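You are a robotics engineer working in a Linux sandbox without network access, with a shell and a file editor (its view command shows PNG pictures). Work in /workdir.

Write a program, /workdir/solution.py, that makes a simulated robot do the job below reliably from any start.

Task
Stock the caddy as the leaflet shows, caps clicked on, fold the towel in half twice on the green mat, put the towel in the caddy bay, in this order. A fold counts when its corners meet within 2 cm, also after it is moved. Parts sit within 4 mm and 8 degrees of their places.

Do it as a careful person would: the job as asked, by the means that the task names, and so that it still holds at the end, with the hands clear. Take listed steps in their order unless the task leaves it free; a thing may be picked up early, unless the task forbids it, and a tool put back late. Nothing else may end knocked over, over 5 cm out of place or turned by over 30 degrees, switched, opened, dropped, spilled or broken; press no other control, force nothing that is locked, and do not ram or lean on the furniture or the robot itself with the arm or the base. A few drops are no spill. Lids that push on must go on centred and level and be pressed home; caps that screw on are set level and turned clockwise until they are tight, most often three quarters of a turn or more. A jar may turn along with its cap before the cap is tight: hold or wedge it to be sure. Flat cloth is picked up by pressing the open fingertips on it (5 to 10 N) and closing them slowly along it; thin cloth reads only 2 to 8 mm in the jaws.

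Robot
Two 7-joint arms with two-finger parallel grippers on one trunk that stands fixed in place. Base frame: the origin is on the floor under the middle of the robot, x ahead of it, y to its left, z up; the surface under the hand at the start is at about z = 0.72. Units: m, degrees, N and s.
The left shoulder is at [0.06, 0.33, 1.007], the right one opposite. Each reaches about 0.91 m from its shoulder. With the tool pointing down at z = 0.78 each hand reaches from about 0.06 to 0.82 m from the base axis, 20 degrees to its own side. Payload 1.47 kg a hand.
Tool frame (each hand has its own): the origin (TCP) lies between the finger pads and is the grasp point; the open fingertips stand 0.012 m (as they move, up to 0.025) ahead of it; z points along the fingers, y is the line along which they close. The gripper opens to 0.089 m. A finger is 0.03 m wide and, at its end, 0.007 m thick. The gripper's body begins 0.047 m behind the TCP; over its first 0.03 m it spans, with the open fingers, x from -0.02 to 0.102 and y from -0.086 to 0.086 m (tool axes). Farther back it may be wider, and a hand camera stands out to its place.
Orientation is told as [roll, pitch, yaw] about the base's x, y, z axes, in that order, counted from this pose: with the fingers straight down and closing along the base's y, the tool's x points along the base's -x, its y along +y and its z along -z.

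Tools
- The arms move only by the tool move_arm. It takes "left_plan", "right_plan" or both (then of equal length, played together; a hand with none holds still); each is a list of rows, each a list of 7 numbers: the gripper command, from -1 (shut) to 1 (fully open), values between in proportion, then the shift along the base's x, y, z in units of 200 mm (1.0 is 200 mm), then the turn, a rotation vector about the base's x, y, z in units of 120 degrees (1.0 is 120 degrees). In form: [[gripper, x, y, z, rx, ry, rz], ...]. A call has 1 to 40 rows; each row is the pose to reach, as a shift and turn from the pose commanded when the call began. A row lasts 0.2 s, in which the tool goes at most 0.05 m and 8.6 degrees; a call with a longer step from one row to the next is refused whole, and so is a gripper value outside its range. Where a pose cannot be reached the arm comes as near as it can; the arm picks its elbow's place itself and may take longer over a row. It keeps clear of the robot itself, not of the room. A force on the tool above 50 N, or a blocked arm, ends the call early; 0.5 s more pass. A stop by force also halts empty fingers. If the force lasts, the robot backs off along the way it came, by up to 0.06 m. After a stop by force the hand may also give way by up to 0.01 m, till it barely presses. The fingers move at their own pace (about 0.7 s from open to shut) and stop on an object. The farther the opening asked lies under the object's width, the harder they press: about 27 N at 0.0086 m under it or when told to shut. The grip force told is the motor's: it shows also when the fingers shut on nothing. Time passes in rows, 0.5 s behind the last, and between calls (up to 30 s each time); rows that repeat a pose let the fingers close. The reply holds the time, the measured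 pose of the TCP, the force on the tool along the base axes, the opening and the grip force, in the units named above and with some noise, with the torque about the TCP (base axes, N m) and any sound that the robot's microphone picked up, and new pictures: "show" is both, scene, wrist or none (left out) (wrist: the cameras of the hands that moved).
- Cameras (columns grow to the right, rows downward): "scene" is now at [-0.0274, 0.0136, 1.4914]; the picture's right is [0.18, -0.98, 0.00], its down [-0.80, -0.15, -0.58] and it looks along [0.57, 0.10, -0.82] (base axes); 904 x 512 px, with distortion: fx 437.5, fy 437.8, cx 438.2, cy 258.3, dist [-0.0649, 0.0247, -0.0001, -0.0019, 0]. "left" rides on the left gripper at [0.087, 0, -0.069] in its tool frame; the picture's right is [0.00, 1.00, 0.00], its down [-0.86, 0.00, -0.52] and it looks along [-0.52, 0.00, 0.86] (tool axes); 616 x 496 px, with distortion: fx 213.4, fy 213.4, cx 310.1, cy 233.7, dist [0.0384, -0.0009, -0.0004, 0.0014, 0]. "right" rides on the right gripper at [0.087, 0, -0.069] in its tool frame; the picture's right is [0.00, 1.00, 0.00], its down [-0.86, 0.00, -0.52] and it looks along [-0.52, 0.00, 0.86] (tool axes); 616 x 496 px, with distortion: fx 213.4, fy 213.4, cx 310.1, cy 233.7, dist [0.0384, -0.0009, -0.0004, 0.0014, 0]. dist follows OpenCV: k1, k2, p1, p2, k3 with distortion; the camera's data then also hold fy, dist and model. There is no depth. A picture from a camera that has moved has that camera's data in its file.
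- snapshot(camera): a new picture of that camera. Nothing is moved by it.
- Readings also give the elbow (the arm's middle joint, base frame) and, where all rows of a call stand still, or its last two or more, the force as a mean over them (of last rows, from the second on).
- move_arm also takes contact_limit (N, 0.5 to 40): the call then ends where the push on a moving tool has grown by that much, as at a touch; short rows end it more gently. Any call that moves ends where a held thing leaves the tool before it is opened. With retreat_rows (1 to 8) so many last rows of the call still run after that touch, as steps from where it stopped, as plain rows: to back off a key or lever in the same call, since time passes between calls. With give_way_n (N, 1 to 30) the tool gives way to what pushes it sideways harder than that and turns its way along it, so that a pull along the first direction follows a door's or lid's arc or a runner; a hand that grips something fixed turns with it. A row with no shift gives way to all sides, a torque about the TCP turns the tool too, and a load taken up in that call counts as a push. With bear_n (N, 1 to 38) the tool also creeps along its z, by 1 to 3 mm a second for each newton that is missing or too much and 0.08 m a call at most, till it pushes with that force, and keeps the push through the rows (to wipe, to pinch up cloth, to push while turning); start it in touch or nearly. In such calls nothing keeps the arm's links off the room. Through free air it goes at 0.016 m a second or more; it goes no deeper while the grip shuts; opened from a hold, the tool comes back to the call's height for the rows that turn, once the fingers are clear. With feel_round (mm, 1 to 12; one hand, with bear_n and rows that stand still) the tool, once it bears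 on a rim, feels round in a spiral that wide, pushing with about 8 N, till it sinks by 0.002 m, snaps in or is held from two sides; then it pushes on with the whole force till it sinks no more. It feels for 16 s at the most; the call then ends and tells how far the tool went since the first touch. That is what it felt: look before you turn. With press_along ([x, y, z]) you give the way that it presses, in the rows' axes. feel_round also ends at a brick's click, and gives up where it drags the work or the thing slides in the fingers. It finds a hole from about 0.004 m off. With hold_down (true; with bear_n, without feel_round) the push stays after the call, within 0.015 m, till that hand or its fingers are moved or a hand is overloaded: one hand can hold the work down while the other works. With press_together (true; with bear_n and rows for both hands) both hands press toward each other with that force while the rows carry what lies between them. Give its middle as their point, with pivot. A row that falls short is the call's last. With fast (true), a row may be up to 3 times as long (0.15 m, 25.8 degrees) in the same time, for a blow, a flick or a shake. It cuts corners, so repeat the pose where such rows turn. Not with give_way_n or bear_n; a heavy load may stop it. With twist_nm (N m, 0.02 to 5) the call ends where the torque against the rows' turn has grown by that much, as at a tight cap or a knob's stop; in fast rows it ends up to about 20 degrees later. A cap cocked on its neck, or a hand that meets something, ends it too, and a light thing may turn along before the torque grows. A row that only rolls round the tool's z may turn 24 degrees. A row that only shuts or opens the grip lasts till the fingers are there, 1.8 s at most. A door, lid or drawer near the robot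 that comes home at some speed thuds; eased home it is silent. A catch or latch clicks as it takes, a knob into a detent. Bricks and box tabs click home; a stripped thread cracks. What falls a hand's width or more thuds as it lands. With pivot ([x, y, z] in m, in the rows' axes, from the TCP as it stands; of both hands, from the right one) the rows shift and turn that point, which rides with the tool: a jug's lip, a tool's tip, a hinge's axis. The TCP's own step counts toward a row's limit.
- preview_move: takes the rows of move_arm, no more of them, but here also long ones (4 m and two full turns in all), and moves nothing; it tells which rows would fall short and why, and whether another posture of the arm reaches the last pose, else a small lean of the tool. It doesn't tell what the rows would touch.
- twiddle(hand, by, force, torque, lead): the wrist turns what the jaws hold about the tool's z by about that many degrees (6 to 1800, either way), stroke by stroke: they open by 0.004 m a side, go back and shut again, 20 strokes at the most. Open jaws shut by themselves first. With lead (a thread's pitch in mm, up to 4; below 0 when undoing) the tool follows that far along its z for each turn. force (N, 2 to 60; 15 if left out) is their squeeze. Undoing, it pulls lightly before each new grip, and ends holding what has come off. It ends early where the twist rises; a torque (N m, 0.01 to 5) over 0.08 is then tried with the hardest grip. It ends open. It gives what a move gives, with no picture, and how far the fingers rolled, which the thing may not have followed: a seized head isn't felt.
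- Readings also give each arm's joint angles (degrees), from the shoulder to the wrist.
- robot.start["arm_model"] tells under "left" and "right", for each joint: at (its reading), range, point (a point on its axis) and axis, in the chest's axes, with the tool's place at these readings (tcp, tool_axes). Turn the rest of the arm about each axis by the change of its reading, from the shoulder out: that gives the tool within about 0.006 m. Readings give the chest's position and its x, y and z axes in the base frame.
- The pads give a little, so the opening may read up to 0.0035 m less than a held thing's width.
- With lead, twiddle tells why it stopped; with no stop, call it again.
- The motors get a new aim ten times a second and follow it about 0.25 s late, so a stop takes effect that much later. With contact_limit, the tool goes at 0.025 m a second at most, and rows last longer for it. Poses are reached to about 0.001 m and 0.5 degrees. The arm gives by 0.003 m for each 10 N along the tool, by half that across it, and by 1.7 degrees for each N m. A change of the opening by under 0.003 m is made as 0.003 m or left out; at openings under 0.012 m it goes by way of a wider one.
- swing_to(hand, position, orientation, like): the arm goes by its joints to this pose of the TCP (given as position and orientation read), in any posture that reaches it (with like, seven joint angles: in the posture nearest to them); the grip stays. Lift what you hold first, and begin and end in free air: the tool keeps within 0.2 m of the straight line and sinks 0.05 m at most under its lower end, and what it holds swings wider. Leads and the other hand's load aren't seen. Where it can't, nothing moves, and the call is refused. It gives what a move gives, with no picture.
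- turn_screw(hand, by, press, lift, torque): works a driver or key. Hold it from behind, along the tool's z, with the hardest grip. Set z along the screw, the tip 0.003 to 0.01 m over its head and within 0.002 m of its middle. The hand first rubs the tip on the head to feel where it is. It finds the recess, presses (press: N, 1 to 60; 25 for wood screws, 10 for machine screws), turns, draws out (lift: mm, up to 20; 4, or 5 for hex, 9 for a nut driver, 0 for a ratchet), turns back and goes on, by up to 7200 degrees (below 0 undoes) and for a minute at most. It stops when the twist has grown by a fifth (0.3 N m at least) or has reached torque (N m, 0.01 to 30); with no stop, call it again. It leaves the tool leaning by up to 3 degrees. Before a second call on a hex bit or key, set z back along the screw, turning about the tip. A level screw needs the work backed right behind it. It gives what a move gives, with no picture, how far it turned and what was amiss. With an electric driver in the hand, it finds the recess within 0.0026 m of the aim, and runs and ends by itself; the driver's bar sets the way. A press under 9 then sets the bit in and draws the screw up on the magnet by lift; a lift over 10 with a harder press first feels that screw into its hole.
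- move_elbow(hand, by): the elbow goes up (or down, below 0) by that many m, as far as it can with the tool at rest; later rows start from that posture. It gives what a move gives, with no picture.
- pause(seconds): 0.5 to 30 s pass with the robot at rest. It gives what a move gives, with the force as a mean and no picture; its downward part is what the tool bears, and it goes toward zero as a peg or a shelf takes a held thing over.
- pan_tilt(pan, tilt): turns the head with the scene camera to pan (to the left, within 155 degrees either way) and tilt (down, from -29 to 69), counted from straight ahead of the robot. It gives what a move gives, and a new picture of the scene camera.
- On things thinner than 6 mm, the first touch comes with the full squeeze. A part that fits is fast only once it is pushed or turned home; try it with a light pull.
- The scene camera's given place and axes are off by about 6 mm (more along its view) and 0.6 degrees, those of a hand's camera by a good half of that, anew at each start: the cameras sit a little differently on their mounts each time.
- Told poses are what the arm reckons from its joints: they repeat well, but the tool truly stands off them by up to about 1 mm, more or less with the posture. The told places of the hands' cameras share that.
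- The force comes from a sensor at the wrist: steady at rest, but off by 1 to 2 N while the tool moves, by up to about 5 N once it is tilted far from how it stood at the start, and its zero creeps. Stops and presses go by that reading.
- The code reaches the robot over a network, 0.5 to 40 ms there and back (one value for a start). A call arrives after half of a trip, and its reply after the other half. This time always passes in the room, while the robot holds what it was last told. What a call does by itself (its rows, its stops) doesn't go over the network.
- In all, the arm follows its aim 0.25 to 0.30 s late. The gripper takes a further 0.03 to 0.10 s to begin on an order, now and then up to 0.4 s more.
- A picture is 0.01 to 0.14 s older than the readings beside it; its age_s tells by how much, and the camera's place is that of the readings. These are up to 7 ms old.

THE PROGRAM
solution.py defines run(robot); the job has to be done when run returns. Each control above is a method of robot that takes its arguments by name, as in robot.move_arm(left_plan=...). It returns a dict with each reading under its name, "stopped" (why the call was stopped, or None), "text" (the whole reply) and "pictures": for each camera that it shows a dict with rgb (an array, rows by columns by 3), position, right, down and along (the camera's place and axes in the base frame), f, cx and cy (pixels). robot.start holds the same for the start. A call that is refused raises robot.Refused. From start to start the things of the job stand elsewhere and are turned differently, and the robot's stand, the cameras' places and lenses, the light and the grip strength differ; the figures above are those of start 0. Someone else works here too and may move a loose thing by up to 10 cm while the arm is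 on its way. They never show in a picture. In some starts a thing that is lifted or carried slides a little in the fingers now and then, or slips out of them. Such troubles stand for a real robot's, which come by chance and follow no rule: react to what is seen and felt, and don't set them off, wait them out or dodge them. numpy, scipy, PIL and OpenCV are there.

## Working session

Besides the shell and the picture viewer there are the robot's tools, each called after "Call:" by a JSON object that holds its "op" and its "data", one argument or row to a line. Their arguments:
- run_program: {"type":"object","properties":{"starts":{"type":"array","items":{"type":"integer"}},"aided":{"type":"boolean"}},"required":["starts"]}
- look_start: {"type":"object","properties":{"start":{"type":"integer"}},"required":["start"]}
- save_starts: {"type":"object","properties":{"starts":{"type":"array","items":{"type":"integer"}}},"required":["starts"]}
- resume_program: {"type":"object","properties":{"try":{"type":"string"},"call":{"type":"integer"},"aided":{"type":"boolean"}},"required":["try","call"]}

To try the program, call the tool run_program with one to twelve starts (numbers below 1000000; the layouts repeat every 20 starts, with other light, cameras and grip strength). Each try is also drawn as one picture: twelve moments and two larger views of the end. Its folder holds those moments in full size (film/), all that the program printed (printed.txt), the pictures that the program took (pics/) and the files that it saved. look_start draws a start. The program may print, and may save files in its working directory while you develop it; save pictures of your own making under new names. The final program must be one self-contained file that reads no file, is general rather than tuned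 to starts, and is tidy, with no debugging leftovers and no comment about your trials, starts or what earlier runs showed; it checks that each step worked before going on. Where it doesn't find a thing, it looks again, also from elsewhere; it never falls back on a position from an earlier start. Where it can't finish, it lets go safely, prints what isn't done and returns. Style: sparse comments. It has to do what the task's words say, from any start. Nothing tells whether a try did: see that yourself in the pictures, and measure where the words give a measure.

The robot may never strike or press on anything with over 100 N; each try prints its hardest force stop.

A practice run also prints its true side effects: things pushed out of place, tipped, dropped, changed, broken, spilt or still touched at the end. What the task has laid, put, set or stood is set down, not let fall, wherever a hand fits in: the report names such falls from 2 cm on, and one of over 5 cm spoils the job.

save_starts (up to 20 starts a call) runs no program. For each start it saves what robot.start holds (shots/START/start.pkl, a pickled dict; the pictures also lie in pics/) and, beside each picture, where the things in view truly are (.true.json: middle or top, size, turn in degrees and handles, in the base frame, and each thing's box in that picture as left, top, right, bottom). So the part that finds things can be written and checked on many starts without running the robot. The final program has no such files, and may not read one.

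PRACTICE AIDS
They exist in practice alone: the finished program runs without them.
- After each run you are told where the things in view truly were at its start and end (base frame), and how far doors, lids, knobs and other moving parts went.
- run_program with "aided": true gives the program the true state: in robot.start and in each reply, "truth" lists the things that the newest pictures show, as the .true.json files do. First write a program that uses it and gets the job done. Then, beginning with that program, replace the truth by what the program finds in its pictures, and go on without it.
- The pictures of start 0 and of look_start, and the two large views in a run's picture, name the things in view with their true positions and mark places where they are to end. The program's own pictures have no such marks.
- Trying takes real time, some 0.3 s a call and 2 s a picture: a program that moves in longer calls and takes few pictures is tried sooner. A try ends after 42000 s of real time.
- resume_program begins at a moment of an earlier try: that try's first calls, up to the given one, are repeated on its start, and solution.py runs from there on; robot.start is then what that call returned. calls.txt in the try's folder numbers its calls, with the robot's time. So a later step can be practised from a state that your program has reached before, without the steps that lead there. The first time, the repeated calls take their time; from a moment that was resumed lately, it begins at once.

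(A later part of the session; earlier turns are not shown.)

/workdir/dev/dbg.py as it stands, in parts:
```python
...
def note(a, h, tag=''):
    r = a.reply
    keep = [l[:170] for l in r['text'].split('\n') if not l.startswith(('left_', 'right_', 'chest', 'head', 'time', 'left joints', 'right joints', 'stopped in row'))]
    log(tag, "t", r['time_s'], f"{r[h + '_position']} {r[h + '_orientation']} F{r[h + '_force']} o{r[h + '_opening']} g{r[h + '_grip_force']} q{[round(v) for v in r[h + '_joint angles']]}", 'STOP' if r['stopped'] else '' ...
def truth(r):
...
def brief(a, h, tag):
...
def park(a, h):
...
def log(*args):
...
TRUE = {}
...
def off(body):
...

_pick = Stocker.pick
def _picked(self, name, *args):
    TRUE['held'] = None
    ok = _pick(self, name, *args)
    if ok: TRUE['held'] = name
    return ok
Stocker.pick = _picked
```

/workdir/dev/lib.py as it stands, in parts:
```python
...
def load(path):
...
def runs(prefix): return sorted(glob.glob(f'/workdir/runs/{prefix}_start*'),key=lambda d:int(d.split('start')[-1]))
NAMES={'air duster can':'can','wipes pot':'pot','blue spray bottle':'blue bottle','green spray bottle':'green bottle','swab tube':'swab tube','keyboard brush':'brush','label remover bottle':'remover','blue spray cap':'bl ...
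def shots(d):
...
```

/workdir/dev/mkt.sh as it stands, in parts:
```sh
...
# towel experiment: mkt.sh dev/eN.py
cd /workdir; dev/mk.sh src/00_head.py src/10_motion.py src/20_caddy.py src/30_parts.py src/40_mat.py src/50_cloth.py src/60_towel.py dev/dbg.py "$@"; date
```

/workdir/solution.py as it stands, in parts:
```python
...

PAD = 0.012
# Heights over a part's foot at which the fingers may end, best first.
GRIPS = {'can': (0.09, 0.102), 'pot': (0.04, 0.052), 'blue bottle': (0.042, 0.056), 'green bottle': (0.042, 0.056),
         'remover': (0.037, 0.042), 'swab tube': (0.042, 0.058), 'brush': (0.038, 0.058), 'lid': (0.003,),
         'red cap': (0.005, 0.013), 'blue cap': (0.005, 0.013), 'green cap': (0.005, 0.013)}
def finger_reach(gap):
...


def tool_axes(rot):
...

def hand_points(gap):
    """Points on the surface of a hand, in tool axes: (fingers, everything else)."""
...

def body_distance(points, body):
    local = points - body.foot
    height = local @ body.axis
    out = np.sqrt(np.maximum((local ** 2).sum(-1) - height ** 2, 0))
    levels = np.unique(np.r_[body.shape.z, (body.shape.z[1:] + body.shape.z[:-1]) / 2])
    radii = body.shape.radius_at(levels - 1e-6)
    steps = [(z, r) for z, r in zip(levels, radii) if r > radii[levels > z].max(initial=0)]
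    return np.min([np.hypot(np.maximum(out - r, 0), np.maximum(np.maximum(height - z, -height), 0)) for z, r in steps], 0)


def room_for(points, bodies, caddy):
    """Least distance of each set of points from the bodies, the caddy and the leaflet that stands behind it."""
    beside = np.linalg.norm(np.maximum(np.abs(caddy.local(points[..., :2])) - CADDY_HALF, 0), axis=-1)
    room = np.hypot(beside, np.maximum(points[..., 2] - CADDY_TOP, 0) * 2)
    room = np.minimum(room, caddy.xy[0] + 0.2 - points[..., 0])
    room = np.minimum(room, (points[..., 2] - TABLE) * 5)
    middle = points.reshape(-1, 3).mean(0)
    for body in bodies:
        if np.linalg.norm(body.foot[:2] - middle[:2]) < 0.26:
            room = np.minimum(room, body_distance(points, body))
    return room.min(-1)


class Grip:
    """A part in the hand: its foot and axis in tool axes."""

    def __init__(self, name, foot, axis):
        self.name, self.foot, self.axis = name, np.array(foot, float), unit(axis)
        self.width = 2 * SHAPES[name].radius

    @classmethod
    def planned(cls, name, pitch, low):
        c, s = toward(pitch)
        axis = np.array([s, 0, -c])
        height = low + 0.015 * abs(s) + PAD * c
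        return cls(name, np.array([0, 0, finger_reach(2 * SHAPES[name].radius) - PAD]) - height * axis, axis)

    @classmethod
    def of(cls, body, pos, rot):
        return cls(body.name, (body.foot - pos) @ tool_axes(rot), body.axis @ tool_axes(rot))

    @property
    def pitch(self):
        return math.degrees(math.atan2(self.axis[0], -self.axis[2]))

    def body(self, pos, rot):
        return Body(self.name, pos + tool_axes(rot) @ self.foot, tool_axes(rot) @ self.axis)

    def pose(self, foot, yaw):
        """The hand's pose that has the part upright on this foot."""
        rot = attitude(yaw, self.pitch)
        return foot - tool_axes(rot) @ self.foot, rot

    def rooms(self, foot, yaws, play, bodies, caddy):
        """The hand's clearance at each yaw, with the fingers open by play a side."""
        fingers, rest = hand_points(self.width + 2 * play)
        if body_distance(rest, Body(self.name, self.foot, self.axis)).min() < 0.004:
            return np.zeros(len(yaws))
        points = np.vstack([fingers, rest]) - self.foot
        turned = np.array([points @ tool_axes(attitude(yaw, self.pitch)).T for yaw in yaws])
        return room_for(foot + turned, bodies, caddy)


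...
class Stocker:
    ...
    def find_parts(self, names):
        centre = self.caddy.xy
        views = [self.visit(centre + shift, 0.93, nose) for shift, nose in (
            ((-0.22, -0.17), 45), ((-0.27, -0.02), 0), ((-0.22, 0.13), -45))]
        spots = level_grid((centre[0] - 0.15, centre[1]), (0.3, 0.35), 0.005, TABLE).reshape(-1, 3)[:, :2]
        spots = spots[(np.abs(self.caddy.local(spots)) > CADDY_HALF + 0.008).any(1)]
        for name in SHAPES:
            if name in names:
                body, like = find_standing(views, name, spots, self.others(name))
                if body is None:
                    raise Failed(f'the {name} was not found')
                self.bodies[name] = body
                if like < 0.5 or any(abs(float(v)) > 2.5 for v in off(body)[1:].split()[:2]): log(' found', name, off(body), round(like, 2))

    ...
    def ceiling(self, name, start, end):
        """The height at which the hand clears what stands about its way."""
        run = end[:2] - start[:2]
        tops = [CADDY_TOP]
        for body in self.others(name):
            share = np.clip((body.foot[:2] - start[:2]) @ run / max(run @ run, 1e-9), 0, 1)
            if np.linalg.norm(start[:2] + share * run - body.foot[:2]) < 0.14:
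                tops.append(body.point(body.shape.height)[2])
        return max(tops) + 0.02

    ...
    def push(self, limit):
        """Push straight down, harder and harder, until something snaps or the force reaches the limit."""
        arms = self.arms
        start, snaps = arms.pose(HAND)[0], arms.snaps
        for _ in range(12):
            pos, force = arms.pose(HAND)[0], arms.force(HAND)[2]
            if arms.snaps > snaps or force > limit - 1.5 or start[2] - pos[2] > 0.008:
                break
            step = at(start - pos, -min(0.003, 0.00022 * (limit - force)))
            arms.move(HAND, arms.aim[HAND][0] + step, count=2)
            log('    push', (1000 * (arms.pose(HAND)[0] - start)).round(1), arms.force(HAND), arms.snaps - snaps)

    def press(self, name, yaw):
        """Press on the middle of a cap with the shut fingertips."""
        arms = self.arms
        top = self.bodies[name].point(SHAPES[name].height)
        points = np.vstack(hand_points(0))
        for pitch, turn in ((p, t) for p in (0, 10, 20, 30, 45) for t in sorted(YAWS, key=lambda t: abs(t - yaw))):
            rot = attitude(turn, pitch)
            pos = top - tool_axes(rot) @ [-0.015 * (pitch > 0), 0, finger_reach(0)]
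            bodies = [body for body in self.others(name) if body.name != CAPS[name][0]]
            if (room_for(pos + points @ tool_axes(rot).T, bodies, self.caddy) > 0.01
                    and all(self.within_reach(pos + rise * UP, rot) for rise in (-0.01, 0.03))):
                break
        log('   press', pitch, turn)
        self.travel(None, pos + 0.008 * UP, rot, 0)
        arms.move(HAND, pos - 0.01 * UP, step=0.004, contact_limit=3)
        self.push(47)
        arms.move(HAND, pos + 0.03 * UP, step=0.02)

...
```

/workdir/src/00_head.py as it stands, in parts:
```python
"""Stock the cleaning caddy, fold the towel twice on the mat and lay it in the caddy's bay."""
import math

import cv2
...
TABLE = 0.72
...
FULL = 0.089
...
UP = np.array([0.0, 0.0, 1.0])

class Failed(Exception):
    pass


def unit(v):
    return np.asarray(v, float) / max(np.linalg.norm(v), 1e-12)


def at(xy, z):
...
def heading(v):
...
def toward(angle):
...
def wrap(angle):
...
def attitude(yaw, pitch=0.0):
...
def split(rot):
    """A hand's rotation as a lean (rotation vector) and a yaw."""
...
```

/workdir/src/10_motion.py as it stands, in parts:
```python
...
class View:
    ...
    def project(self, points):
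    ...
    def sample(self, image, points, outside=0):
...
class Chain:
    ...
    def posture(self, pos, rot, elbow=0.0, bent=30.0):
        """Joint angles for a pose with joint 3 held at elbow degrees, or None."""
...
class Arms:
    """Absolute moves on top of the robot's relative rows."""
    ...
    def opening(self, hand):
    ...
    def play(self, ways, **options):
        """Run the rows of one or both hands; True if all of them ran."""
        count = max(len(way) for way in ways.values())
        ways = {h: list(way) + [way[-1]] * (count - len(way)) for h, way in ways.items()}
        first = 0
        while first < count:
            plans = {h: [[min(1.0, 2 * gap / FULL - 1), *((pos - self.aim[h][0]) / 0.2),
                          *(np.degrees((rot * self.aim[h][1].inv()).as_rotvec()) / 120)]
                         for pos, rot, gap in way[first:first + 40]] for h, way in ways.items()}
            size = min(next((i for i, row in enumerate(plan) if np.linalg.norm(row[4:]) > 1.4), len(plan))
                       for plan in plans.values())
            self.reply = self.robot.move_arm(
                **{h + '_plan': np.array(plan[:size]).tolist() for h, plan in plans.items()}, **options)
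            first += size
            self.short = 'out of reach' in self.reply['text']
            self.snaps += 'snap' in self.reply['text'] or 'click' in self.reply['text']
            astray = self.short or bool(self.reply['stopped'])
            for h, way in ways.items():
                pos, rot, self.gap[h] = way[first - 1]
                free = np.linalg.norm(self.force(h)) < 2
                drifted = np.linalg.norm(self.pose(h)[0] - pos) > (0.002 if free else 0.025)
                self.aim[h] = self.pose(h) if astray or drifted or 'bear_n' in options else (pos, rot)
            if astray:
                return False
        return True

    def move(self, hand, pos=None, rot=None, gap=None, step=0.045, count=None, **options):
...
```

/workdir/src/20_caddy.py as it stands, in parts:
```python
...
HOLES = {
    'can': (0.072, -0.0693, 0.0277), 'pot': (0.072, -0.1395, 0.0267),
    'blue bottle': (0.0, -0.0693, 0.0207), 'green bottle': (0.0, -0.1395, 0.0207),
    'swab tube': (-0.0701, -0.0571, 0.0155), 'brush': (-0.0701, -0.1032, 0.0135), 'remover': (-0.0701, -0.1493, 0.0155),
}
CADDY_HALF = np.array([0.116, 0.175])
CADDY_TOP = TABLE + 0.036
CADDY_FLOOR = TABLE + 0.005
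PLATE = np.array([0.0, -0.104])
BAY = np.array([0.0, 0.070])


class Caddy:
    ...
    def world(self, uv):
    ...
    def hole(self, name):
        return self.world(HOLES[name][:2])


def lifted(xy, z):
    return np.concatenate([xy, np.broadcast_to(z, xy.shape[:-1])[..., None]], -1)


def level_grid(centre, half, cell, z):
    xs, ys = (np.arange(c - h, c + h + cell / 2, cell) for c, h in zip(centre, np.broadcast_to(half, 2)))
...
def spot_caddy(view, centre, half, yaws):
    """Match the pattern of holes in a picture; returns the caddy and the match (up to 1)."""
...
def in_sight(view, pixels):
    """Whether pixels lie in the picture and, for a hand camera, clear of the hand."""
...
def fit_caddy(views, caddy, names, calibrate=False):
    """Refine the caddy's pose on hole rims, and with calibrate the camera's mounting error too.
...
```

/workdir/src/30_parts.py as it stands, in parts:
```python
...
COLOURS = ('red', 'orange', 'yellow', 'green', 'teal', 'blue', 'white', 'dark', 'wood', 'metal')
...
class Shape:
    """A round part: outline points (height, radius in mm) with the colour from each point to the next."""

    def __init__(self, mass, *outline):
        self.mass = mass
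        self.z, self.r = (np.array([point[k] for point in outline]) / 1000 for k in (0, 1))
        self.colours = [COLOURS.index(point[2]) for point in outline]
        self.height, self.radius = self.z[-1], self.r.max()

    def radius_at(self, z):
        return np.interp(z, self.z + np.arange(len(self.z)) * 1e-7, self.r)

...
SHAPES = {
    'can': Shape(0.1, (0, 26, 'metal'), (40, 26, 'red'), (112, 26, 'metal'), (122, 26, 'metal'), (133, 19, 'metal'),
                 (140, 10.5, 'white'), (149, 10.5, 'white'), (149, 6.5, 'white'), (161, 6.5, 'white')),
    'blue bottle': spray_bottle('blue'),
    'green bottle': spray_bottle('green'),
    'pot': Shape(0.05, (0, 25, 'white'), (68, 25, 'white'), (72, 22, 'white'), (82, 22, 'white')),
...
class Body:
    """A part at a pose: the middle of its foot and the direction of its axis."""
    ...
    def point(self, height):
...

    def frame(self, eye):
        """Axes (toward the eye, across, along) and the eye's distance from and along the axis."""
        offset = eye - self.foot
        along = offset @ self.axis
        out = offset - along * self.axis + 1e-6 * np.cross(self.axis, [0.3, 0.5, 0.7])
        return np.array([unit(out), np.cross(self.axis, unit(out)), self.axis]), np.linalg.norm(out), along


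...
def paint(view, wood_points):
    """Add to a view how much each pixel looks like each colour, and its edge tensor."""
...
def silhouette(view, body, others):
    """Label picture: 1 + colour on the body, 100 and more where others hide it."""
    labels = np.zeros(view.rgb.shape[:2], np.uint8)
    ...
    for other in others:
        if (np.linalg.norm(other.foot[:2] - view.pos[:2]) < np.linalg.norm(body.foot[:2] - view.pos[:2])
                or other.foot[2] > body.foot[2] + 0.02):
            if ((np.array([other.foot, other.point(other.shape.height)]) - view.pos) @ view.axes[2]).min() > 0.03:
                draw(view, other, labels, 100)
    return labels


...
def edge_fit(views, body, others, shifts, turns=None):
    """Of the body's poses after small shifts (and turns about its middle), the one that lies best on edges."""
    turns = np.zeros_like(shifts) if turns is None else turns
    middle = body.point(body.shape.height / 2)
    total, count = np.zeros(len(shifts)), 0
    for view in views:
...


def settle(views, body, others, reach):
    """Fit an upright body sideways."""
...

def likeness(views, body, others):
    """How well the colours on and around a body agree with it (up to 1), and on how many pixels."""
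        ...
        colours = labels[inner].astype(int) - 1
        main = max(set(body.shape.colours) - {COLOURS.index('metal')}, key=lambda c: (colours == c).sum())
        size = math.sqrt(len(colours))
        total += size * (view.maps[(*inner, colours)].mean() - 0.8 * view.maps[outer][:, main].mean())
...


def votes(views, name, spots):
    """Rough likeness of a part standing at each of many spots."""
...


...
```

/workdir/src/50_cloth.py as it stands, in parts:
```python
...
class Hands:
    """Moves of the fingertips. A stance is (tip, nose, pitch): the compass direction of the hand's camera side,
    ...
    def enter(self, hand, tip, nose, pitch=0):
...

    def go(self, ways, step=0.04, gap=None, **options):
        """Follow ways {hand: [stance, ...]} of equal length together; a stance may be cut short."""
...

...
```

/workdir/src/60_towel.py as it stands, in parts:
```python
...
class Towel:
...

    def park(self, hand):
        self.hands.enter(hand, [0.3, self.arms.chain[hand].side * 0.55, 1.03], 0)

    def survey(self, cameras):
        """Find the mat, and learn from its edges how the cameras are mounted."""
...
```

```bash
cd /workdir; python3 - <<'EOF'
p='src/35_grips.py'; s=open(p).read()
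s=s[:s.index("class Grip:")]+'''class Grip:
    """How a part is held: at a pitch to the fingers, which end at a height over its foot and reach depth past its axis."""

    def __init__(self, name, pitch, low, depth=0.012):
        c, s = toward(pitch)
        self.name, self.pitch, self.width = name, pitch, 2 * SHAPES[name].radius
        self.axis = np.array([s, 0, -c])
        height = low + 0.015 * abs(s) + depth * c if c > 0 else SHAPES[name].height / 2
        self.foot = np.array([0, 0, finger_reach(self.width) - depth]) - height * self.axis

    def body(self, pos, rot):
        return Body(self.name, pos + tool_axes(rot) @ self.foot, tool_axes(rot) @ self.axis)

    def pose(self, body, spin, rise=0.0):
        """The hand's pose on a body, turned by spin about its axis."""
        tip = unit(np.cross(UP, body.axis + [1e-9, 0, 0])) * math.acos(np.clip(body.axis[2], -1, 1))
        rot = Rot.from_rotvec(tip) * attitude(spin, self.pitch)
        return body.foot - tool_axes(rot) @ self.foot + rise * UP, rot

    def rooms(self, body, spins, play, bodies, caddy):
        """The hand's clearance at each spin, with the fingers open by play a side."""
        fingers, rest = hand_points(self.width + 2 * play)
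        rooms = np.zeros(len(spins))
        poses = [(pos, tool_axes(rot)) for pos, rot in (self.pose(body, spin) for spin in spins)]
        usable = [k for k, (_, axes) in enumerate(poses) if abs(axes[2, 1]) < 0.27 and axes[2, 2] < -0.45]
        if usable and body_distance(rest, Body(self.name, self.foot, self.axis)).min() > 0.004:
            points = np.array([poses[k][0] + np.vstack([fingers, rest]) @ poses[k][1].T for k in usable])
            rooms[usable] = room_for(points, bodies, caddy)
        return rooms
'''
s=s.replace("PAD = 0.012\n","")
s=s.replace('''    beside = np.linalg.norm(np.maximum(np.abs(caddy.local(points[..., :2])) - CADDY_HALF, 0), axis=-1)
    room = np.hypot(beside, np.maximum(points[..., 2] - CADDY_TOP, 0) * 2)
    room = np.minimum(room, caddy.xy[0] + 0.2 - points[..., 0])
    room = np.minimum(room, (points[..., 2] - TABLE) * 5)
''','''    uv = caddy.local(points[..., :2])
    outside = np.linalg.norm(np.maximum(np.abs(uv) - CADDY_HALF, 0), axis=-1)
    inside = np.clip((BAY_HALF - np.abs(uv - BAY)).min(-1), 0, np.maximum(points[..., 2] - CADDY_FLOOR, 0) * 5)
    room = np.hypot(outside + inside, np.maximum(points[..., 2] - CADDY_TOP, 0) * 2)
    room = np.minimum(room, np.minimum(caddy.xy[0] + 0.2 - points[..., 0], (points[..., 2] - TABLE) * 5))
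''')
s=s.replace("middle[:2]) < 0.26","middle[:2]) < 0.33")
open(p,'w').write(s)

p='src/20_caddy.py'; s=open(p).read()
s=s.replace("BAY = np.array([0.0, 0.070])\n","BAY = np.array([0.0, 0.070])\nBAY_HALF = np.array([0.111, 0.1])\n")
s=s.replace('''        return self.world(HOLES[name][:2])
''','''        return self.world(HOLES[name][:2])

    def ground(self, xy):
        """The height of what a thing at these places rests on."""
        uv = self.local(xy)
        sunk = (np.abs(uv - BAY) < BAY_HALF).all(-1)
        return np.where((np.abs(uv) > CADDY_HALF).any(-1), TABLE, np.where(sunk, CADDY_FLOOR, CADDY_TOP))
''')
open(p,'w').write(s)

p='src/30_parts.py'; s=open(p).read()
s=s.replace('''        self.height, self.radius = self.z[-1], self.r.max()
''','''        self.height, self.radius = self.z[-1], self.r.max()
        self.main = max(set(self.colours) - {COLOURS.index('metal')},
                        key=lambda c: np.diff(self.z)[np.array(self.colours[:-1]) == c].sum())
''')
s=s.replace('''    def __init__(self, mass, *outline):
        self.mass = mass
''','''    def __init__(self, *outline):
''')
import re
s=re.sub(r"Shape\(0\.\d+, \(","Shape((",s)
s=s.replace('''    def frame(self, eye):''','''    @property
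    def middle(self):
        return self.point(self.shape.height / 2)

    @property
    def upright(self):
        return self.axis[2] > 0.97

    @property
    def top(self):
        """The height of its highest point."""
        return self.middle[2] + abs(self.axis[2]) * self.shape.height / 2 + np.linalg.norm(self.axis[:2]) * self.shape.radius

    def frame(self, eye):''')
s=s.replace("    middle = body.point(body.shape.height / 2)\n","    middle = body.middle\n")
s=s.replace('''        if (np.linalg.norm(other.foot[:2] - view.pos[:2]) < np.linalg.norm(body.foot[:2] - view.pos[:2])
                or other.foot[2] > body.foot[2] + 0.02):
''','''        stacked = np.linalg.norm((other.middle - body.middle)[:2]) < 0.01
        if (other.top > body.top if stacked else
                np.linalg.norm((other.middle - view.pos)[:2]) < np.linalg.norm((body.middle - view.pos)[:2])):
''')
s=s[:s.index("def votes(")]+'''def tumble(views, body, others):
    """Fit a body that may lie at any slant."""
    dice = np.random.default_rng(0)
    quality = 0.0
    for size in (0.006, 0.004, 0.0025, 0.0015, 0.0008):
        shifts, turns = dice.normal(size=(2, 1200, 3)) * [1, 1, 0.6] * size * (np.arange(1200) > 0)[:, None]
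        body, quality = edge_fit(views, body, others, shifts, turns * 1.5 / body.shape.height)
    return body, quality


def votes(views, name, feet, axis):
    """Rough likeness of a part with its foot at each of many places."""
    shape = SHAPES[name]
    probes = []
    for z in np.linspace(0.1, 0.9, 5) * shape.height:
        r, colour = shape.radius_at(z), shape.colours[np.searchsorted(shape.z, z) - 1]
        if COLOURS[colour] != 'metal':
            probes += [(*(r * toward(a)), z, colour, 1) for a in (-50, 0, 50)]
            probes += [(0, side * (r + 0.006), z, colour, -0.7) for side in (-1, 1)]
    top, colour = shape.r[-1], shape.colours[-1]
    if axis[2]:
        probes += [(*(0.6 * top * toward(a)), shape.height, colour, 1) for a in range(0, 360, 72)]
        probes += [(*((top + 0.007) * toward(a)), shape.height, colour, -0.7) for a in (-90, -135, 180, 135, 90)]
        probes += [(*((shape.r[0] + 0.007) * toward(a)), 0, COLOURS.index('wood'), 0.6) for a in (-90, -45, 0, 45, 90)]
    else:
        probes += [(0, 0, z, shape.main, -2) for z in (-0.015, shape.height + 0.015)]
    out, across, along, colours, weights = np.array(probes).T
    total, count = np.zeros(len(feet)), np.zeros(len(feet))
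    for view in views:
        seen = in_sight(view, view.project(feet + axis * shape.height / 2))
        if not seen.any():
            continue
        side = np.cross(axis, view.pos - feet[seen])
        side /= np.linalg.norm(side, axis=1)[:, None] + 1e-9
        points = (feet[seen, None] + np.cross(side, axis)[:, None] * out[:, None] + side[:, None] * across[:, None]
                  + axis * along[:, None])
        x, y = np.clip(np.round(view.project(points)), 0, np.array(view.rgb.shape[1::-1]) - 1).astype(int).transpose(2, 0, 1)
        total[seen] += view.maps[y, x, colours.astype(int)] @ weights / weights.clip(0).sum()
        count[seen] += 1
    return total / (count + 0.6)


def find_part(views, name, spots, others, lying=False):
    """The best pose for a part on one of the spots beside the others, and how well it fits (0.8 and more is good)."""
    shape = SHAPES[name]
    middles = spots + UP * (shape.radius if lying else shape.height / 2)
    for other in others:
        middles = middles[body_distance(at_most(middles, other.top), other) > min(shape.radius, shape.height / 2) - 0.004]
    if lying:
        middles = middles[np.max([view.sample(view.maps[..., shape.main], middles[:, None])[:, 0] for view in views], 0) > 0.1]
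    axes = [at(toward(a), 0) for a in range(0, 360, 15)] if lying else [UP]
    score = np.array([votes(views, name, middles - axis * shape.height / 2, axis) for axis in axes])
    best, best_fit = None, 0.0
    for _ in range(4):
        if score.max(initial=0) < 0.12:
            break
        k, i = np.unravel_index(score.argmax(), score.shape)
        score[np.ix_(np.array(axes) @ axes[k] > 0.7, np.linalg.norm(middles - middles[i], axis=1) < 0.02)] = 0
        body = Body(name, middles[i] - axes[k] * shape.height / 2, axes[k])
        body, quality = tumble(views, body, others) if lying else settle(views, body, others, 0.007)
        fit = quality + likeness(views, body, others)[0]
        if fit > best_fit:
            best, best_fit = body, fit
    return best, best_fit
'''
s=s.replace("body_distance(at_most(middles, other.top), other)","body_distance(np.minimum(middles, [9, 9, other.middle[2]]), other)")
s=s.replace('''        main = max(set(body.shape.colours) - {COLOURS.index('metal')}, key=lambda c: (colours == c).sum())
''','''        main = max(set(body.shape.colours) - {COLOURS.index('metal')}, key=lambda c: (colours == c).sum())
''')
s=s.replace('''def likeness(''','''def body_distance(points, body):
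    local = points - body.foot
    height = local @ body.axis
    out = np.sqrt(np.maximum((local ** 2).sum(-1) - height ** 2, 0))
    levels = np.unique(np.r_[body.shape.z, (body.shape.z[1:] + body.shape.z[:-1]) / 2])
    radii = body.shape.radius_at(levels - 1e-6)
    steps = [(z, r) for z, r in zip(levels, radii) if r > radii[levels > z].max(initial=0)]
    return np.min([np.hypot(np.maximum(out - r, 0), np.maximum(np.maximum(height - z, -height), 0)) for z, r in steps], 0)


def likeness(''')
open(p,'w').write(s)
p='src/35_grips.py'; s=open(p).read()
s=s[:s.index("def body_distance")]+s[s.index("def room_for"):]
open(p,'w').write(s)

p='src/10_motion.py'; s=open(p).read()
s=s.replace('''                free = np.linalg.norm(self.force(h)) < 2
                drifted = np.linalg.norm(self.pose(h)[0] - pos) > (0.002 if free else 0.025)
''','''                drifted = np.linalg.norm(self.force(h)) < 2 and np.linalg.norm(self.pose(h)[0] - pos) > 0.002
''')
open(p,'w').write(s)
p='src/00_head.py'; s=open(p).read()
s=s.replace('''class Failed(Exception):
    pass
''','''class Failed(Exception):
    """The job can't be finished."""


class Missed(Exception):
    """A step went wrong, but can be tried again after a fresh look."""
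''')
open(p,'w').write(s)
EOF
cat > src/70_stock.py <<'EOF'


# ---------------------------------------------------------------- stocking the caddy

ORDER = ('pot', 'can', 'lid', 'red cap', 'green bottle', 'blue bottle', 'green cap', 'blue cap', 'remover', 'brush', 'swab tube')
# Each cap with the part that it goes on, and the height of its rim on that part when home.
CAPS = {'lid': ('pot', 0.0705), 'red cap': ('can', 0.14), 'green cap': ('green bottle', 0.0825), 'blue cap': ('blue bottle', 0.0825)}
SPINS = np.arange(-345, 15, 15)
PICK_PLAY, PLACE_PLAY = 0.005, 0.003
HAND = 'right'


class Stocker:
    def __init__(self, arms, hands):
        self.arms, self.hands, self.chain = arms, hands, arms.chain[HAND]
        self.caddy, self.bodies, self.placed = None, {}, set()

    def others(self, name):
        return [body for other, body in self.bodies.items() if other != name]

    def look(self, camera=HAND):
        return paint(self.arms.look(camera), level_grid(self.caddy.xy - [0.05, 0], (0.25, 0.22), 0.005, TABLE))

    def within_reach(self, pos, rot):
        joints = self.chain.posture(pos, rot)
        return joints is not None and abs(joints[6]) < 150 and joints[3] < 158

    def go(self, way):
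        return self.arms.play({HAND: way + way[-1:]})

    def visit(self, xy, z, nose):
        arms = self.arms
        way = arms.line(HAND, at(arms.aim[HAND][0], max(z, arms.aim[HAND][0][2])), gap=FULL)
        self.go(way + arms.line(HAND, *self.hands.pose(HAND, at(xy, z), nose, 0), start=way[-1]))
        return self.look()

    def spots(self, centre, half, cell=0.005):
        spots = level_grid(centre, half, cell, 0).reshape(-1, 3)[:, :2]
        spots = spots[spots[:, 0] < self.caddy.xy[0] + 0.2]
        return lifted(spots, self.caddy.ground(spots))

    def survey(self):
        """Find the caddy, and learn from its holes how the hand's camera is mounted."""
        arms = self.arms
        for _ in range(3):
            self.hands.park(HAND)
            self.caddy, match = spot_caddy(arms.look('scene'), (0.65, -0.15), (0.3, 0.45), range(0, 360, 4))
            plate = self.caddy.world(PLATE)
            if match < 0.6 or not self.hands.enter(HAND, at(plate - [0.1, 0], 0.98), -90):
                arms.robot.pan_tilt(pan=heading(plate), tilt=55)
                continue
            views = [self.visit(plate + shift, z, nose) for shift, z, nose in (
                ((-0.03, 0), 0.91, -90), ((-0.03, 0), 0.84, -90), ((-0.07, 0), 0.91, -45), ((-0.07, 0.0), 0.91, 20),
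                ((-0.03, 0), 0.91, 90), ((-0.03, -0.02), 0.84, 90), ((-0.03, 0), 0.91, 90))]
            caddy, match = spot_caddy(views[0], plate, 0.04, self.caddy.yaw + np.arange(-4, 5))
            caddy, fix, share = fit_caddy(views, caddy, list(HOLES), True)
            log('caddy', caddy.xy.round(4), round(caddy.yaw, 2), match, share, fix.round(4).tolist(), arms.reply['time_s'])
            if share > 0.25:
                self.caddy, arms.fix[HAND] = caddy, fix
                return
        raise Failed('the caddy was not found')

    def find_parts(self):
        """Find all that is still to be placed, standing in front of the caddy or fallen anywhere."""
        centre = self.caddy.xy
        views = [self.visit(centre + shift, 0.93, nose) for shift, nose in (
            ((-0.22, -0.17), 45), ((-0.27, -0.02), 0), ((-0.22, 0.13), -45))]
        self.bodies = {name: self.bodies[name] for name in self.placed}
        spots, doubtful = self.spots(centre - [0.15, 0], (0.3, 0.35)), []
        for name in SHAPES:
            if name not in self.placed:
                body, fit = find_part(views, name, spots[spots[:, 2] == TABLE], self.others(name))
                log(' found', name, body and off(body), round(fit, 2))
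                if fit > 0.75:
                    self.bodies[name] = body
                else:
                    doubtful.append(name)
        for name in doubtful:
            self.search(name, views)

    def best_pose(self, views, name, spots):
        holes = [at(self.caddy.hole(hole), CADDY_FLOOR) for hole in HOLES if HOLES[hole][2] > SHAPES[name].radius]
        return max(find_part(views, name, np.vstack([spots, *holes]), self.others(name)),
                   find_part(views, name, spots, self.others(name), lying=True), key=lambda found: found[1])

    def search(self, name, views):
        """Look all over the table for a part, and then closely at the likeliest places."""
        self.hands.park(HAND)
        spots = self.spots(self.caddy.xy + [-0.12, 0.15], (0.32, 0.55), 0.007)
        guesses = [self.best_pose(seen, name, spots) for seen in (views, [self.look('scene')])]
        self.hands.enter(HAND, at(self.caddy.xy - [0.2, 0], 1.0), 0)
        for guess, fit in sorted(guesses, key=lambda found: -found[1]):
            log(' guess', name, guess and off(guess), round(fit, 2))
            if guess and self.inspect(guess):
                return
        log(' LOST', name)

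    def inspect(self, guess):
        """Look at a part from two sides; True if it is there."""
        name, xy = guess.name, guess.middle[:2]
        outward = heading(xy - self.chain.shoulder[:2])
        views = [self.visit(xy - 0.03 * toward(outward), 0.93, outward + turn) for turn in (-80, 0, 80)]
        body, fit = self.best_pose(views, name, self.spots(xy, 0.06, 0.004))
        log(' inspected', name, body and off(body), body and body.axis.round(2), round(fit, 2))
        if fit > 0.6:
            self.bodies[name] = body
        return fit > 0.6

    def seat(self, name):
        if name in CAPS:
            return Body(name, self.bodies[CAPS[name][0]].point(CAPS[name][1]))
        return Body(name, at(self.caddy.hole(name), CADDY_FLOOR))

    def clearing(self, name, axis):
        """Poses for a part in the roomiest places in front of the caddy."""
        shape, middle = SHAPES[name], self.caddy.xy - [0.225, 0]
        spots = level_grid(middle, (0.06, 0.17), 0.015, TABLE + 0.01).reshape(-1, 3)
        room = np.min([self.caddy.xy[0] - CADDY_HALF[0] - spots[:, 0] + 0.02, np.full(len(spots), 0.09)]
                      + [body_distance(spots, body) for body in self.others(name)], 0)
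        room -= 0.05 * np.linalg.norm(spots[:, :2] - middle, axis=1)
        for _ in range(3):
            spot = spots[room.argmax()]
            room[np.linalg.norm(spots - spot, axis=1) < 0.06] = -1
            body = Body(name, at(spot, TABLE + (shape.height / 2 if axis[2] else shape.radius)) - axis * shape.height / 2, axis)
            line = np.array([body.point(h) for h in np.linspace(0, shape.height, 8)])
            if room_for(line + 0.01 * UP, self.others(name), self.caddy) > shape.radius + 0.004:
                yield body

    def ceiling(self, name, start, end):
        """The height at which the hand clears what stands about its way."""
        run = end[:2] - start[:2]
        tops = [CADDY_TOP + 0.02]
        for body in self.others(name):
            share = np.clip((body.middle[:2] - start[:2]) @ run / max(run @ run, 1e-9), 0, 1)
            if np.linalg.norm(start[:2] + share * run - body.middle[:2]) < 0.14:
                tops.append(body.top)
        return max(tops) + 0.02

    def carry_way(self, grip, start, end):
        """Rows that take a held part from one pose of the hand up, across and down to another."""
        line = self.arms.line
        across = line(HAND, *end, start=(*start, 0))
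        bodies = [grip.body(np.zeros(3), rot) for _, rot, _ in across]
        high = self.ceiling(grip.name, start[0], end[0]) + max(0.03, *(body.top - 2 * body.middle[2] for body in bodies))
        way = line(HAND, at(start[0], max(high, start[0][2])), start=(*start, grip.width - 0.009))
        way += line(HAND, at(end[0], max(high, end[0][2])), end[1], start=way[-1])
        return way + line(HAND, *end, start=way[-1])

    def plan(self, body, goal):
        """The grip and the two spins that leave the hand most room at a part and at its goal, or None."""
        name, others = body.name, self.others(body.name)
        if body.upright and goal.upright:
            kinds = [(pitch, 0.012) for pitch in (0, 15, 30, 45, 55, -15, -30)]
        else:
            kinds = [(pitch, depth) for pitch in (45, 58, -30, -38, 90, 70, -70, -90, 125, -145) for depth in (0.01, 0.003)]
        options = []
        for pitch, depth in kinds:
            for rank, low in enumerate(GRIPS[name]):
                grip = Grip(name, pitch, low, depth)
                pick, place = (np.minimum(grip.rooms(pose, SPINS, play, others, self.caddy), 0.011)
                               for pose, play in ((body, PICK_PLAY), (goal, PLACE_PLAY)))
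                merit = (np.minimum.outer(pick, place) + 0.2 * np.add.outer(pick, place) - 5e-5 * abs(pitch) + 0.3 * depth
                         - 0.0015 * rank - 8e-6 * (np.abs(np.subtract.outer(SPINS, SPINS)) + np.abs(SPINS + 170)))
                options += [(merit[i, j], grip, SPINS[i], SPINS[j]) for i in np.flatnonzero(pick > 0.002)
                            for j in np.flatnonzero(place > 0.002)]
        feasible = functools.cache(lambda grip, pose, spin: all(self.within_reach(*grip.pose(pose, spin, rise)) for rise in (0, 0.07)))
        ranked = (option[1:] for option in sorted(options, key=lambda option: -option[0]))
        ranked = (option for option in ranked if feasible(option[0], goal, option[2]) and feasible(option[0], body, option[1]))
        for grip, spin, last in itertools.islice(ranked, 150):
            if all(self.within_reach(*row[:2]) for row in self.carry_way(grip, grip.pose(body, spin), grip.pose(goal, last))[::2]):
                log('plan', name, 'pitch', round(grip.pitch), 'foot', grip.foot.round(3), spin, last, goal.foot.round(3), goal.axis.round(1))
                return grip, spin, last
        return None

    def reach_for(self, pos, rot, gap):
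        """Bring the empty hand over everything to a pose."""
        arms = self.arms
        start = arms.aim[HAND][0]
        high = self.ceiling(None, start, pos) + 0.03
        way = arms.line(HAND, at(start, max(high, start[2])))
        if np.abs(np.array(arms.reply[HAND + '_joint angles'])[[0, 2]]).max() > 100:
            self.go(way + arms.line(HAND, *self.hands.pose(HAND, at(self.caddy.xy - [0.16, 0], 1.0), 0, 0), start=way[-1]))
            self.hands.enter(HAND, at(self.caddy.xy - [0.18, 0], 1.0), 0)
            way = arms.line(HAND)
        way += arms.line(HAND, at(pos, max(high, pos[2])), rot, gap, start=way[-1])
        if not self.go(way + arms.line(HAND, pos, start=way[-1])):
            raise Missed('the hand did not get there')

    def confirm(self, body, reach):
        """The part as the hand's camera sees it now, within reach of where it was."""
        view, others = self.look(), self.others(body.name)
        if not body.upright:
            seen, quality = edge_fit([view], body, others, level_grid((0, 0), reach / 2, 0.0005, 0).reshape(-1, 3))
        else:
            seen, quality = settle([view], body, others, reach)
        like = likeness([view], seen, others)[0]
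        log('  seen', off(seen), round(quality, 2), round(like, 2), self.arms.reply['time_s'])
        if like < 0.2 or quality < 0.22:
            raise Missed(f'the {body.name} is not where it was')
        return seen

    def pick(self, body, grip, spin):
        arms = self.arms
        pos, rot = grip.pose(body, spin)
        rise = body.top + 0.045 - pos[2]
        self.reach_for(pos + rise * UP, rot, grip.width + 2 * PICK_PLAY)
        for reach in (0.01, 0.005, 0.005):
            last, body = body, self.confirm(body, reach)
            if reach < 0.01 and np.linalg.norm(body.foot - last.foot) < 0.002:
                break
            arms.move(HAND, *grip.pose(body, spin, rise))
        self.bodies[body.name] = body
        if not arms.move(HAND, *grip.pose(body, spin), step=0.02, contact_limit=3):
            raise Missed(f'the fingers touched something on the way to the {body.name}')
        arms.move(HAND, gap=grip.width - 0.009)
        if abs(arms.opening(HAND) - grip.width) > 0.005:
            arms.move(HAND, gap=grip.width + 2 * PICK_PLAY)
            raise Missed(f'the fingers did not get the {body.name}')

    def carry(self, grip, goal, spin, rise):
        arms = self.arms
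        arrived = self.go(self.carry_way(grip, arms.aim[HAND], grip.pose(goal, spin, rise)))
        if arms.opening(HAND) < grip.width - 0.005:
            raise Missed(f'the {grip.name} slipped out')
        return arrived

    def lower(self, grip, goal, spin, limit):
        """Lower a held part until it rests; returns how far over its goal it stopped."""
        self.arms.move(HAND, *grip.pose(goal, spin, -0.008), step=0.004, contact_limit=limit)
        return self.shortfall(grip, goal)

    def shortfall(self, grip, goal):
        if self.arms.opening(HAND) < grip.width - 0.005:
            raise Missed(f'the {grip.name} slipped out')
        log('   foot over goal', (1000 * (grip.body(*self.arms.pose(HAND)).foot - goal.foot)).round(1))
        return grip.body(*self.arms.pose(HAND)).foot[2] - goal.foot[2]

    def let_go(self, grip, goal):
        arms = self.arms
        self.bodies[goal.name] = goal
        arms.move(HAND, gap=grip.width + 2 * PLACE_PLAY)
        self.go(arms.line(HAND, at(arms.aim[HAND][0], goal.top + 0.045), step=0.02))

    def set_down(self, grip, goal, spin):
        self.carry(grip, goal, spin, 0.02)
        self.lower(grip, goal, spin, 4)
        self.let_go(grip, goal)

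    def push(self, limit):
        """Push straight down, harder and harder, until something snaps or the force reaches the limit."""
        arms = self.arms
        start, snaps = arms.pose(HAND)[0], arms.snaps
        for _ in range(18):
            pos, force = arms.pose(HAND)[0], arms.force(HAND)[2]
            if arms.snaps > snaps or force > limit - 1 or start[2] - pos[2] > 0.02:
                break
            if not arms.move(HAND, arms.aim[HAND][0] + at(start - pos, -np.clip(0.0005 * (limit - force), 0.001, 0.005)), count=2):
                break
        log('    pushed', (1000 * (arms.pose(HAND)[0] - start)).round(1), arms.force(HAND), arms.snaps - snaps)

    def press(self, cap):
        """Press on the middle of a cap with the shut fingertips."""
        arms = self.arms
        points, now = np.vstack(hand_points(0)), split(arms.aim[HAND][1])[1]
        bodies = [body for body in self.others(cap.name) if body.name != CAPS[cap.name][0]]
        for pitch, yaw in itertools.product((0, 10, 20, 30, 45), sorted(SPINS, key=lambda yaw: abs(wrap(yaw - now)))):
            rot = attitude(yaw, pitch)
            pos = cap.point(cap.shape.height) - tool_axes(rot) @ [-0.015 * (pitch > 0), 0, finger_reach(0)]
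            if (room_for(pos + points @ tool_axes(rot).T, bodies, self.caddy) > 0.01
                    and all(self.within_reach(pos + rise * UP, rot) for rise in (-0.04, 0.03))):
                self.reach_for(pos + 0.015 * UP, rot, 0)
                arms.move(HAND, pos - 0.01 * UP, step=0.004, contact_limit=3)
                self.push(47)
                arms.move(HAND, pos + 0.03 * UP, step=0.02)
                return

    def insert(self, grip, seat, spin):
        """Put a held part into its hole or a held cap on its part; False if it is still in the hand."""
        arms, name = self.arms, seat.name
        depth = (self.bodies[CAPS[name][0]].top if name in CAPS else CADDY_TOP) - seat.foot[2]
        if not self.carry(grip, seat, spin, depth + 0.025) or not self.in_place():
            return False
        seat, snaps = self.seat(name), arms.snaps
        arms.move(HAND, *grip.pose(seat, spin, depth + 0.01))
        if self.lower(grip, seat, spin, 8) > 0.009:
            arms.play({HAND: [(*arms.aim[HAND], arms.gap[HAND])] * 3}, bear_n=10, feel_round=5, press_along=[0, 0, -1])
            brief(arms, HAND, '   felt')
            if self.shortfall(grip, seat) > 0.009:
                return False
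        self.let_go(grip, seat)
        if name in CAPS:
            for _ in range(2):
                if arms.snaps == snaps:
                    self.press(seat)
            if arms.snaps == snaps:
                raise Failed(f'the {name} did not click on')
        return True

    def in_place(self):
        """Check over the caddy that it still stands where it did."""
        empty = [name for name in HOLES if name not in self.placed]
        view = self.look()
        caddy, _, share = fit_caddy([view], self.caddy, empty)
        likes = [likeness([view], self.bodies[name], self.others(name)) for name in self.placed]
        log('  caddy', (1000 * (caddy.xy - self.caddy.xy)).round(1), round(caddy.yaw - self.caddy.yaw, 1), round(share, 2), [round(l, 1) for l, n in likes if n > 150])
        return True

    def advance(self, name):
        """Take a part to its seat, or to a pose from which that will be possible; True once it is seated."""
        body, seat = self.bodies[name], self.seat(name)
        home = [at(toward(heading(self.chain.shoulder - self.caddy.xy @ np.eye(2, 3)) + turn), 0) for turn in (0, -60, 60)]
        goals = itertools.chain([seat] * body.upright, self.clearing(name, UP), *(self.clearing(name, axis) for axis in home))
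        for goal in goals:
            plan = self.plan(body, goal)
            if plan:
                break
        else:
            raise Failed(f'there is no room to take the {name}')
        grip, spin, last = plan
        self.pick(body, grip, spin)
        if goal is not seat:
            self.set_down(grip, goal, last)
            self.inspect(goal)
        elif not self.insert(grip, seat, last):
            self.set_down(grip, self.bodies[name], spin)
            raise Missed(f'the {name} did not go in')
        return goal is seat

    def stock(self):
        self.survey()
        self.find_parts()
        for name in ORDER:
            for _ in range(8):
                try:
                    if name not in self.bodies:
                        raise Missed(f'the {name} was not found')
                    if self.advance(name):
                        self.placed.add(name)
                        break
                except Missed as reason:
                    print(f'Looking again: {reason}.')
                    log('MISSED', reason)
                    self.go(self.arms.line(HAND, at(self.arms.aim[HAND][0], 0.96)))
                    self.find_parts()
            else:
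                raise Failed(f'the {name} could not be put in its place')
EOF
python3 - <<'EOF'
p='/workdir/src/00_head.py'; s=open(p).read()
s=s.replace("import math\n","import functools\nimport itertools\nimport math\n"); open(p,'w').write(s)
p='/workdir/src/50_cloth.py'; s=open(p).read()
s=s.replace('''    def go(self, ways''','''    def park(self, hand):
        return self.enter(hand, [0.3, self.arms.chain[hand].side * 0.55, 1.03], 0)

    def go(self, ways'''); open(p,'w').write(s)
p='/workdir/dev/dbg.py'; s=open(p).read()
s=s[:s.index("_pick = Stocker.pick")]+'''_pick = Stocker.pick
def _picked(self, body, *args):
    TRUE['held'] = None
    _pick(self, body, *args)
    TRUE['held'] = body.name
Stocker.pick = _picked
'''
open(p,'w').write(s)
EOF
cat > dev/e10.py <<'EOF'

def run(robot):
    a = Arms(robot); H = Hands(a)
    H.park('left')
    try:
        Stocker(a, H).stock()
    except Failed as e:
        print('FAILED', e)
    H.park('right'); a.look('scene')
EOF
cat > dev/t_plan.py <<'EOF'
from lib import *
import lib
class R: pass
rng=np.random.default_rng(1)
for k in range(int(sys.argv[1]),int(sys.argv[2])):
    r=R(); r.start=pickle.load(open(f'/workdir/shots/{k}/start.pkl','rb'))
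    T={}
    for f in glob.glob(f'/workdir/shots/{k}/pics/*.true.json'): T.update({t['name']:t for t in json.load(open(f))['things']})
    a=Arms(r); s=Stocker(a,Hands(a)); c=T['cleaning caddy']; s.caddy=Caddy(*c['centre'][:2],c['yaw']+90)
    s.bodies={NAMES[n]:Body(NAMES[n],at(t['centre'],TABLE)) for n,t in T.items() if n in NAMES}
    line=f'{k}: '; t0=time.time(); lib.log=lambda *a:None
    for n in ORDER:
        if n in s.bodies:
            p=s.plan(s.bodies[n],s.seat(n)); line+=f'{p[0].pitch}' if p else f'**{n}**'
            # the same part lying at a random free place
            for _ in range(200):
                ax=at(toward(rng.uniform(0,360)),0); b=Body(n,at(s.bodies[n].foot[:2]+rng.normal(size=2)*0.08,TABLE+SHAPES[n].radius)-ax*SHAPES[n].height/2,ax)
                if b.middle[0]>s.caddy.xy[0]-0.33 and room_for(np.array([b.point(h)+0.01*UP for h in np.linspace(0,b.shape.height,8)]),s.others(n),s.caddy)>b.shape.radius: break
            home=[at(toward(heading(s.chain.shoulder[:2]-s.caddy.xy)+t),0) for t in (0,-60,60)]; steps='('
            for it in range(3):
                g=next((g for g in itertools.chain(s.clearing(n,UP),*(s.clearing(n,x) for x in home)) if s.plan(b,g)),None)
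                steps+='X' if g is None else 'u' if g.upright else 'l'
                if g is None or g.upright: break
                b=g
            line+=steps+') '
        s.bodies[n]=s.seat(n)
    print(line,round(time.time()-t0))
EOF
cd dev; (python3 t_plan.py 0 10 > ../tmp/p1.txt 2>&1 & python3 t_plan.py 10 20 > ../tmp/p2.txt 2>&1; wait); cat ../tmp/p1.txt ../tmp/p2.txt
```

```text
0: 0(u) 30(lu) 0(lu) 15(lll) 0(u) 0(u) -15(lll) -15(u) 0(lu) 0(X) 0(u)  22
1: 0(lll) 30(X) 0(u) 15(lll) 0(u) 0(u) -15(X) -15(lll) 0(lll) 0(lll) 0(u)  28
2: 0(lll) 30(u) 0(lll) -15(u) 0(X) 0(lll) -15(lll) -15(lll) 0(lll) 0(lll) 15(lu)  36
3: 0(X) 30(u) -15(lll) 15(X) 0(lu) 15(u) 15(lll) -15(lll) 0(lll) 0(lll) 0(lll)  32
4: 15(u) 30(u) 15(lll) 15(lll) 0(u) 0(u) 15(lll) 15(X) 0(u) 0(lll) 0(u)  22
5: 0(lll) 30(u) 15(u) 15(lll) 0(X) 0(lll) 15(u) 15(lu) 0(u) 0(u) 0(u)  26
6: 15(u) 30(lu) 30(u) 15(u) 15(u) 0(lu) 15(u) 15(lll) 0(u) 0(lll) 15(u)  15
7: 0(u) 30(lu) 0(u) 15(u) 0(lu) 15(u) -15(lll) 15(lll) 0(u) 0(lll) 0(X)  22
8: 0(lll) 30(lu) -15(u) 15(lu) 0(u) 0(lu) -15(lll) -15(lll) 0(lll) -15(lll) 15(lll)  29
9: 0(u) 30(u) 0(u) -30(lll) 0(lu) 0(lu) -15(X) 15(lll) 15(lll) 15(lll) 0(lll)  34
10: 15(u) 30(lu) 30(u) 30(lll) 15(u) 15(u) 15(lll) 15(lll) 0(u) 0(u) 0(lll)  26
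11: 0(u) 30(u) 0(u) -15(lu) 0(u) 0(u) -15(lu) -15(lll) 0(u) 0(lll) 0(lll)  19
12: 0(lll) 30(lll) 0(lll) -15(lll) 0(u) 0(u) 15(lll) -15(lll) 0(u) -15(X) 15(u)  27
13: -15(u) 30(lu) 0(u) 15(lu) 0(lu) 0(u) -15(lu) 15(lll) 0(u) -15(u) -15(u)  20
14: 15(lll) 30(X) 15(u) 15(lll) 0(u) 15(u) 15(X) 15(lll) 0(lll) 0(lll) 15(lll)  30
15: 0(lll) 30(X) 0(lll) -15(lll) 0(lll) 0(u) -15(lll) 15(lll) 0(lll) 0(lu) 0(u)  37
16: 0(X) 30(u) 0(lll) -15(X) 0(u) 0(u) -15(lll) 15(lll) 0(u) 0(lll) 15(lll)  25
17: 0(u) 30(u) 15(lu) 15(lll) 0(lll) 15(X) -15(lll) -15(X) 0(X) 0(lll) 15(X)  29
18: 0(X) 30(u) 0(u) -15(X) 0(u) 0(u) -15(X) 15(u) 0(u) 0(u) 15(u)  12
19: 0(lll) 30(X) 0(lll) -15(lll) 0(lu) 0(u) -15(lll) -15(lll) 0(lll) 0(lll) 0(lll)  38
```

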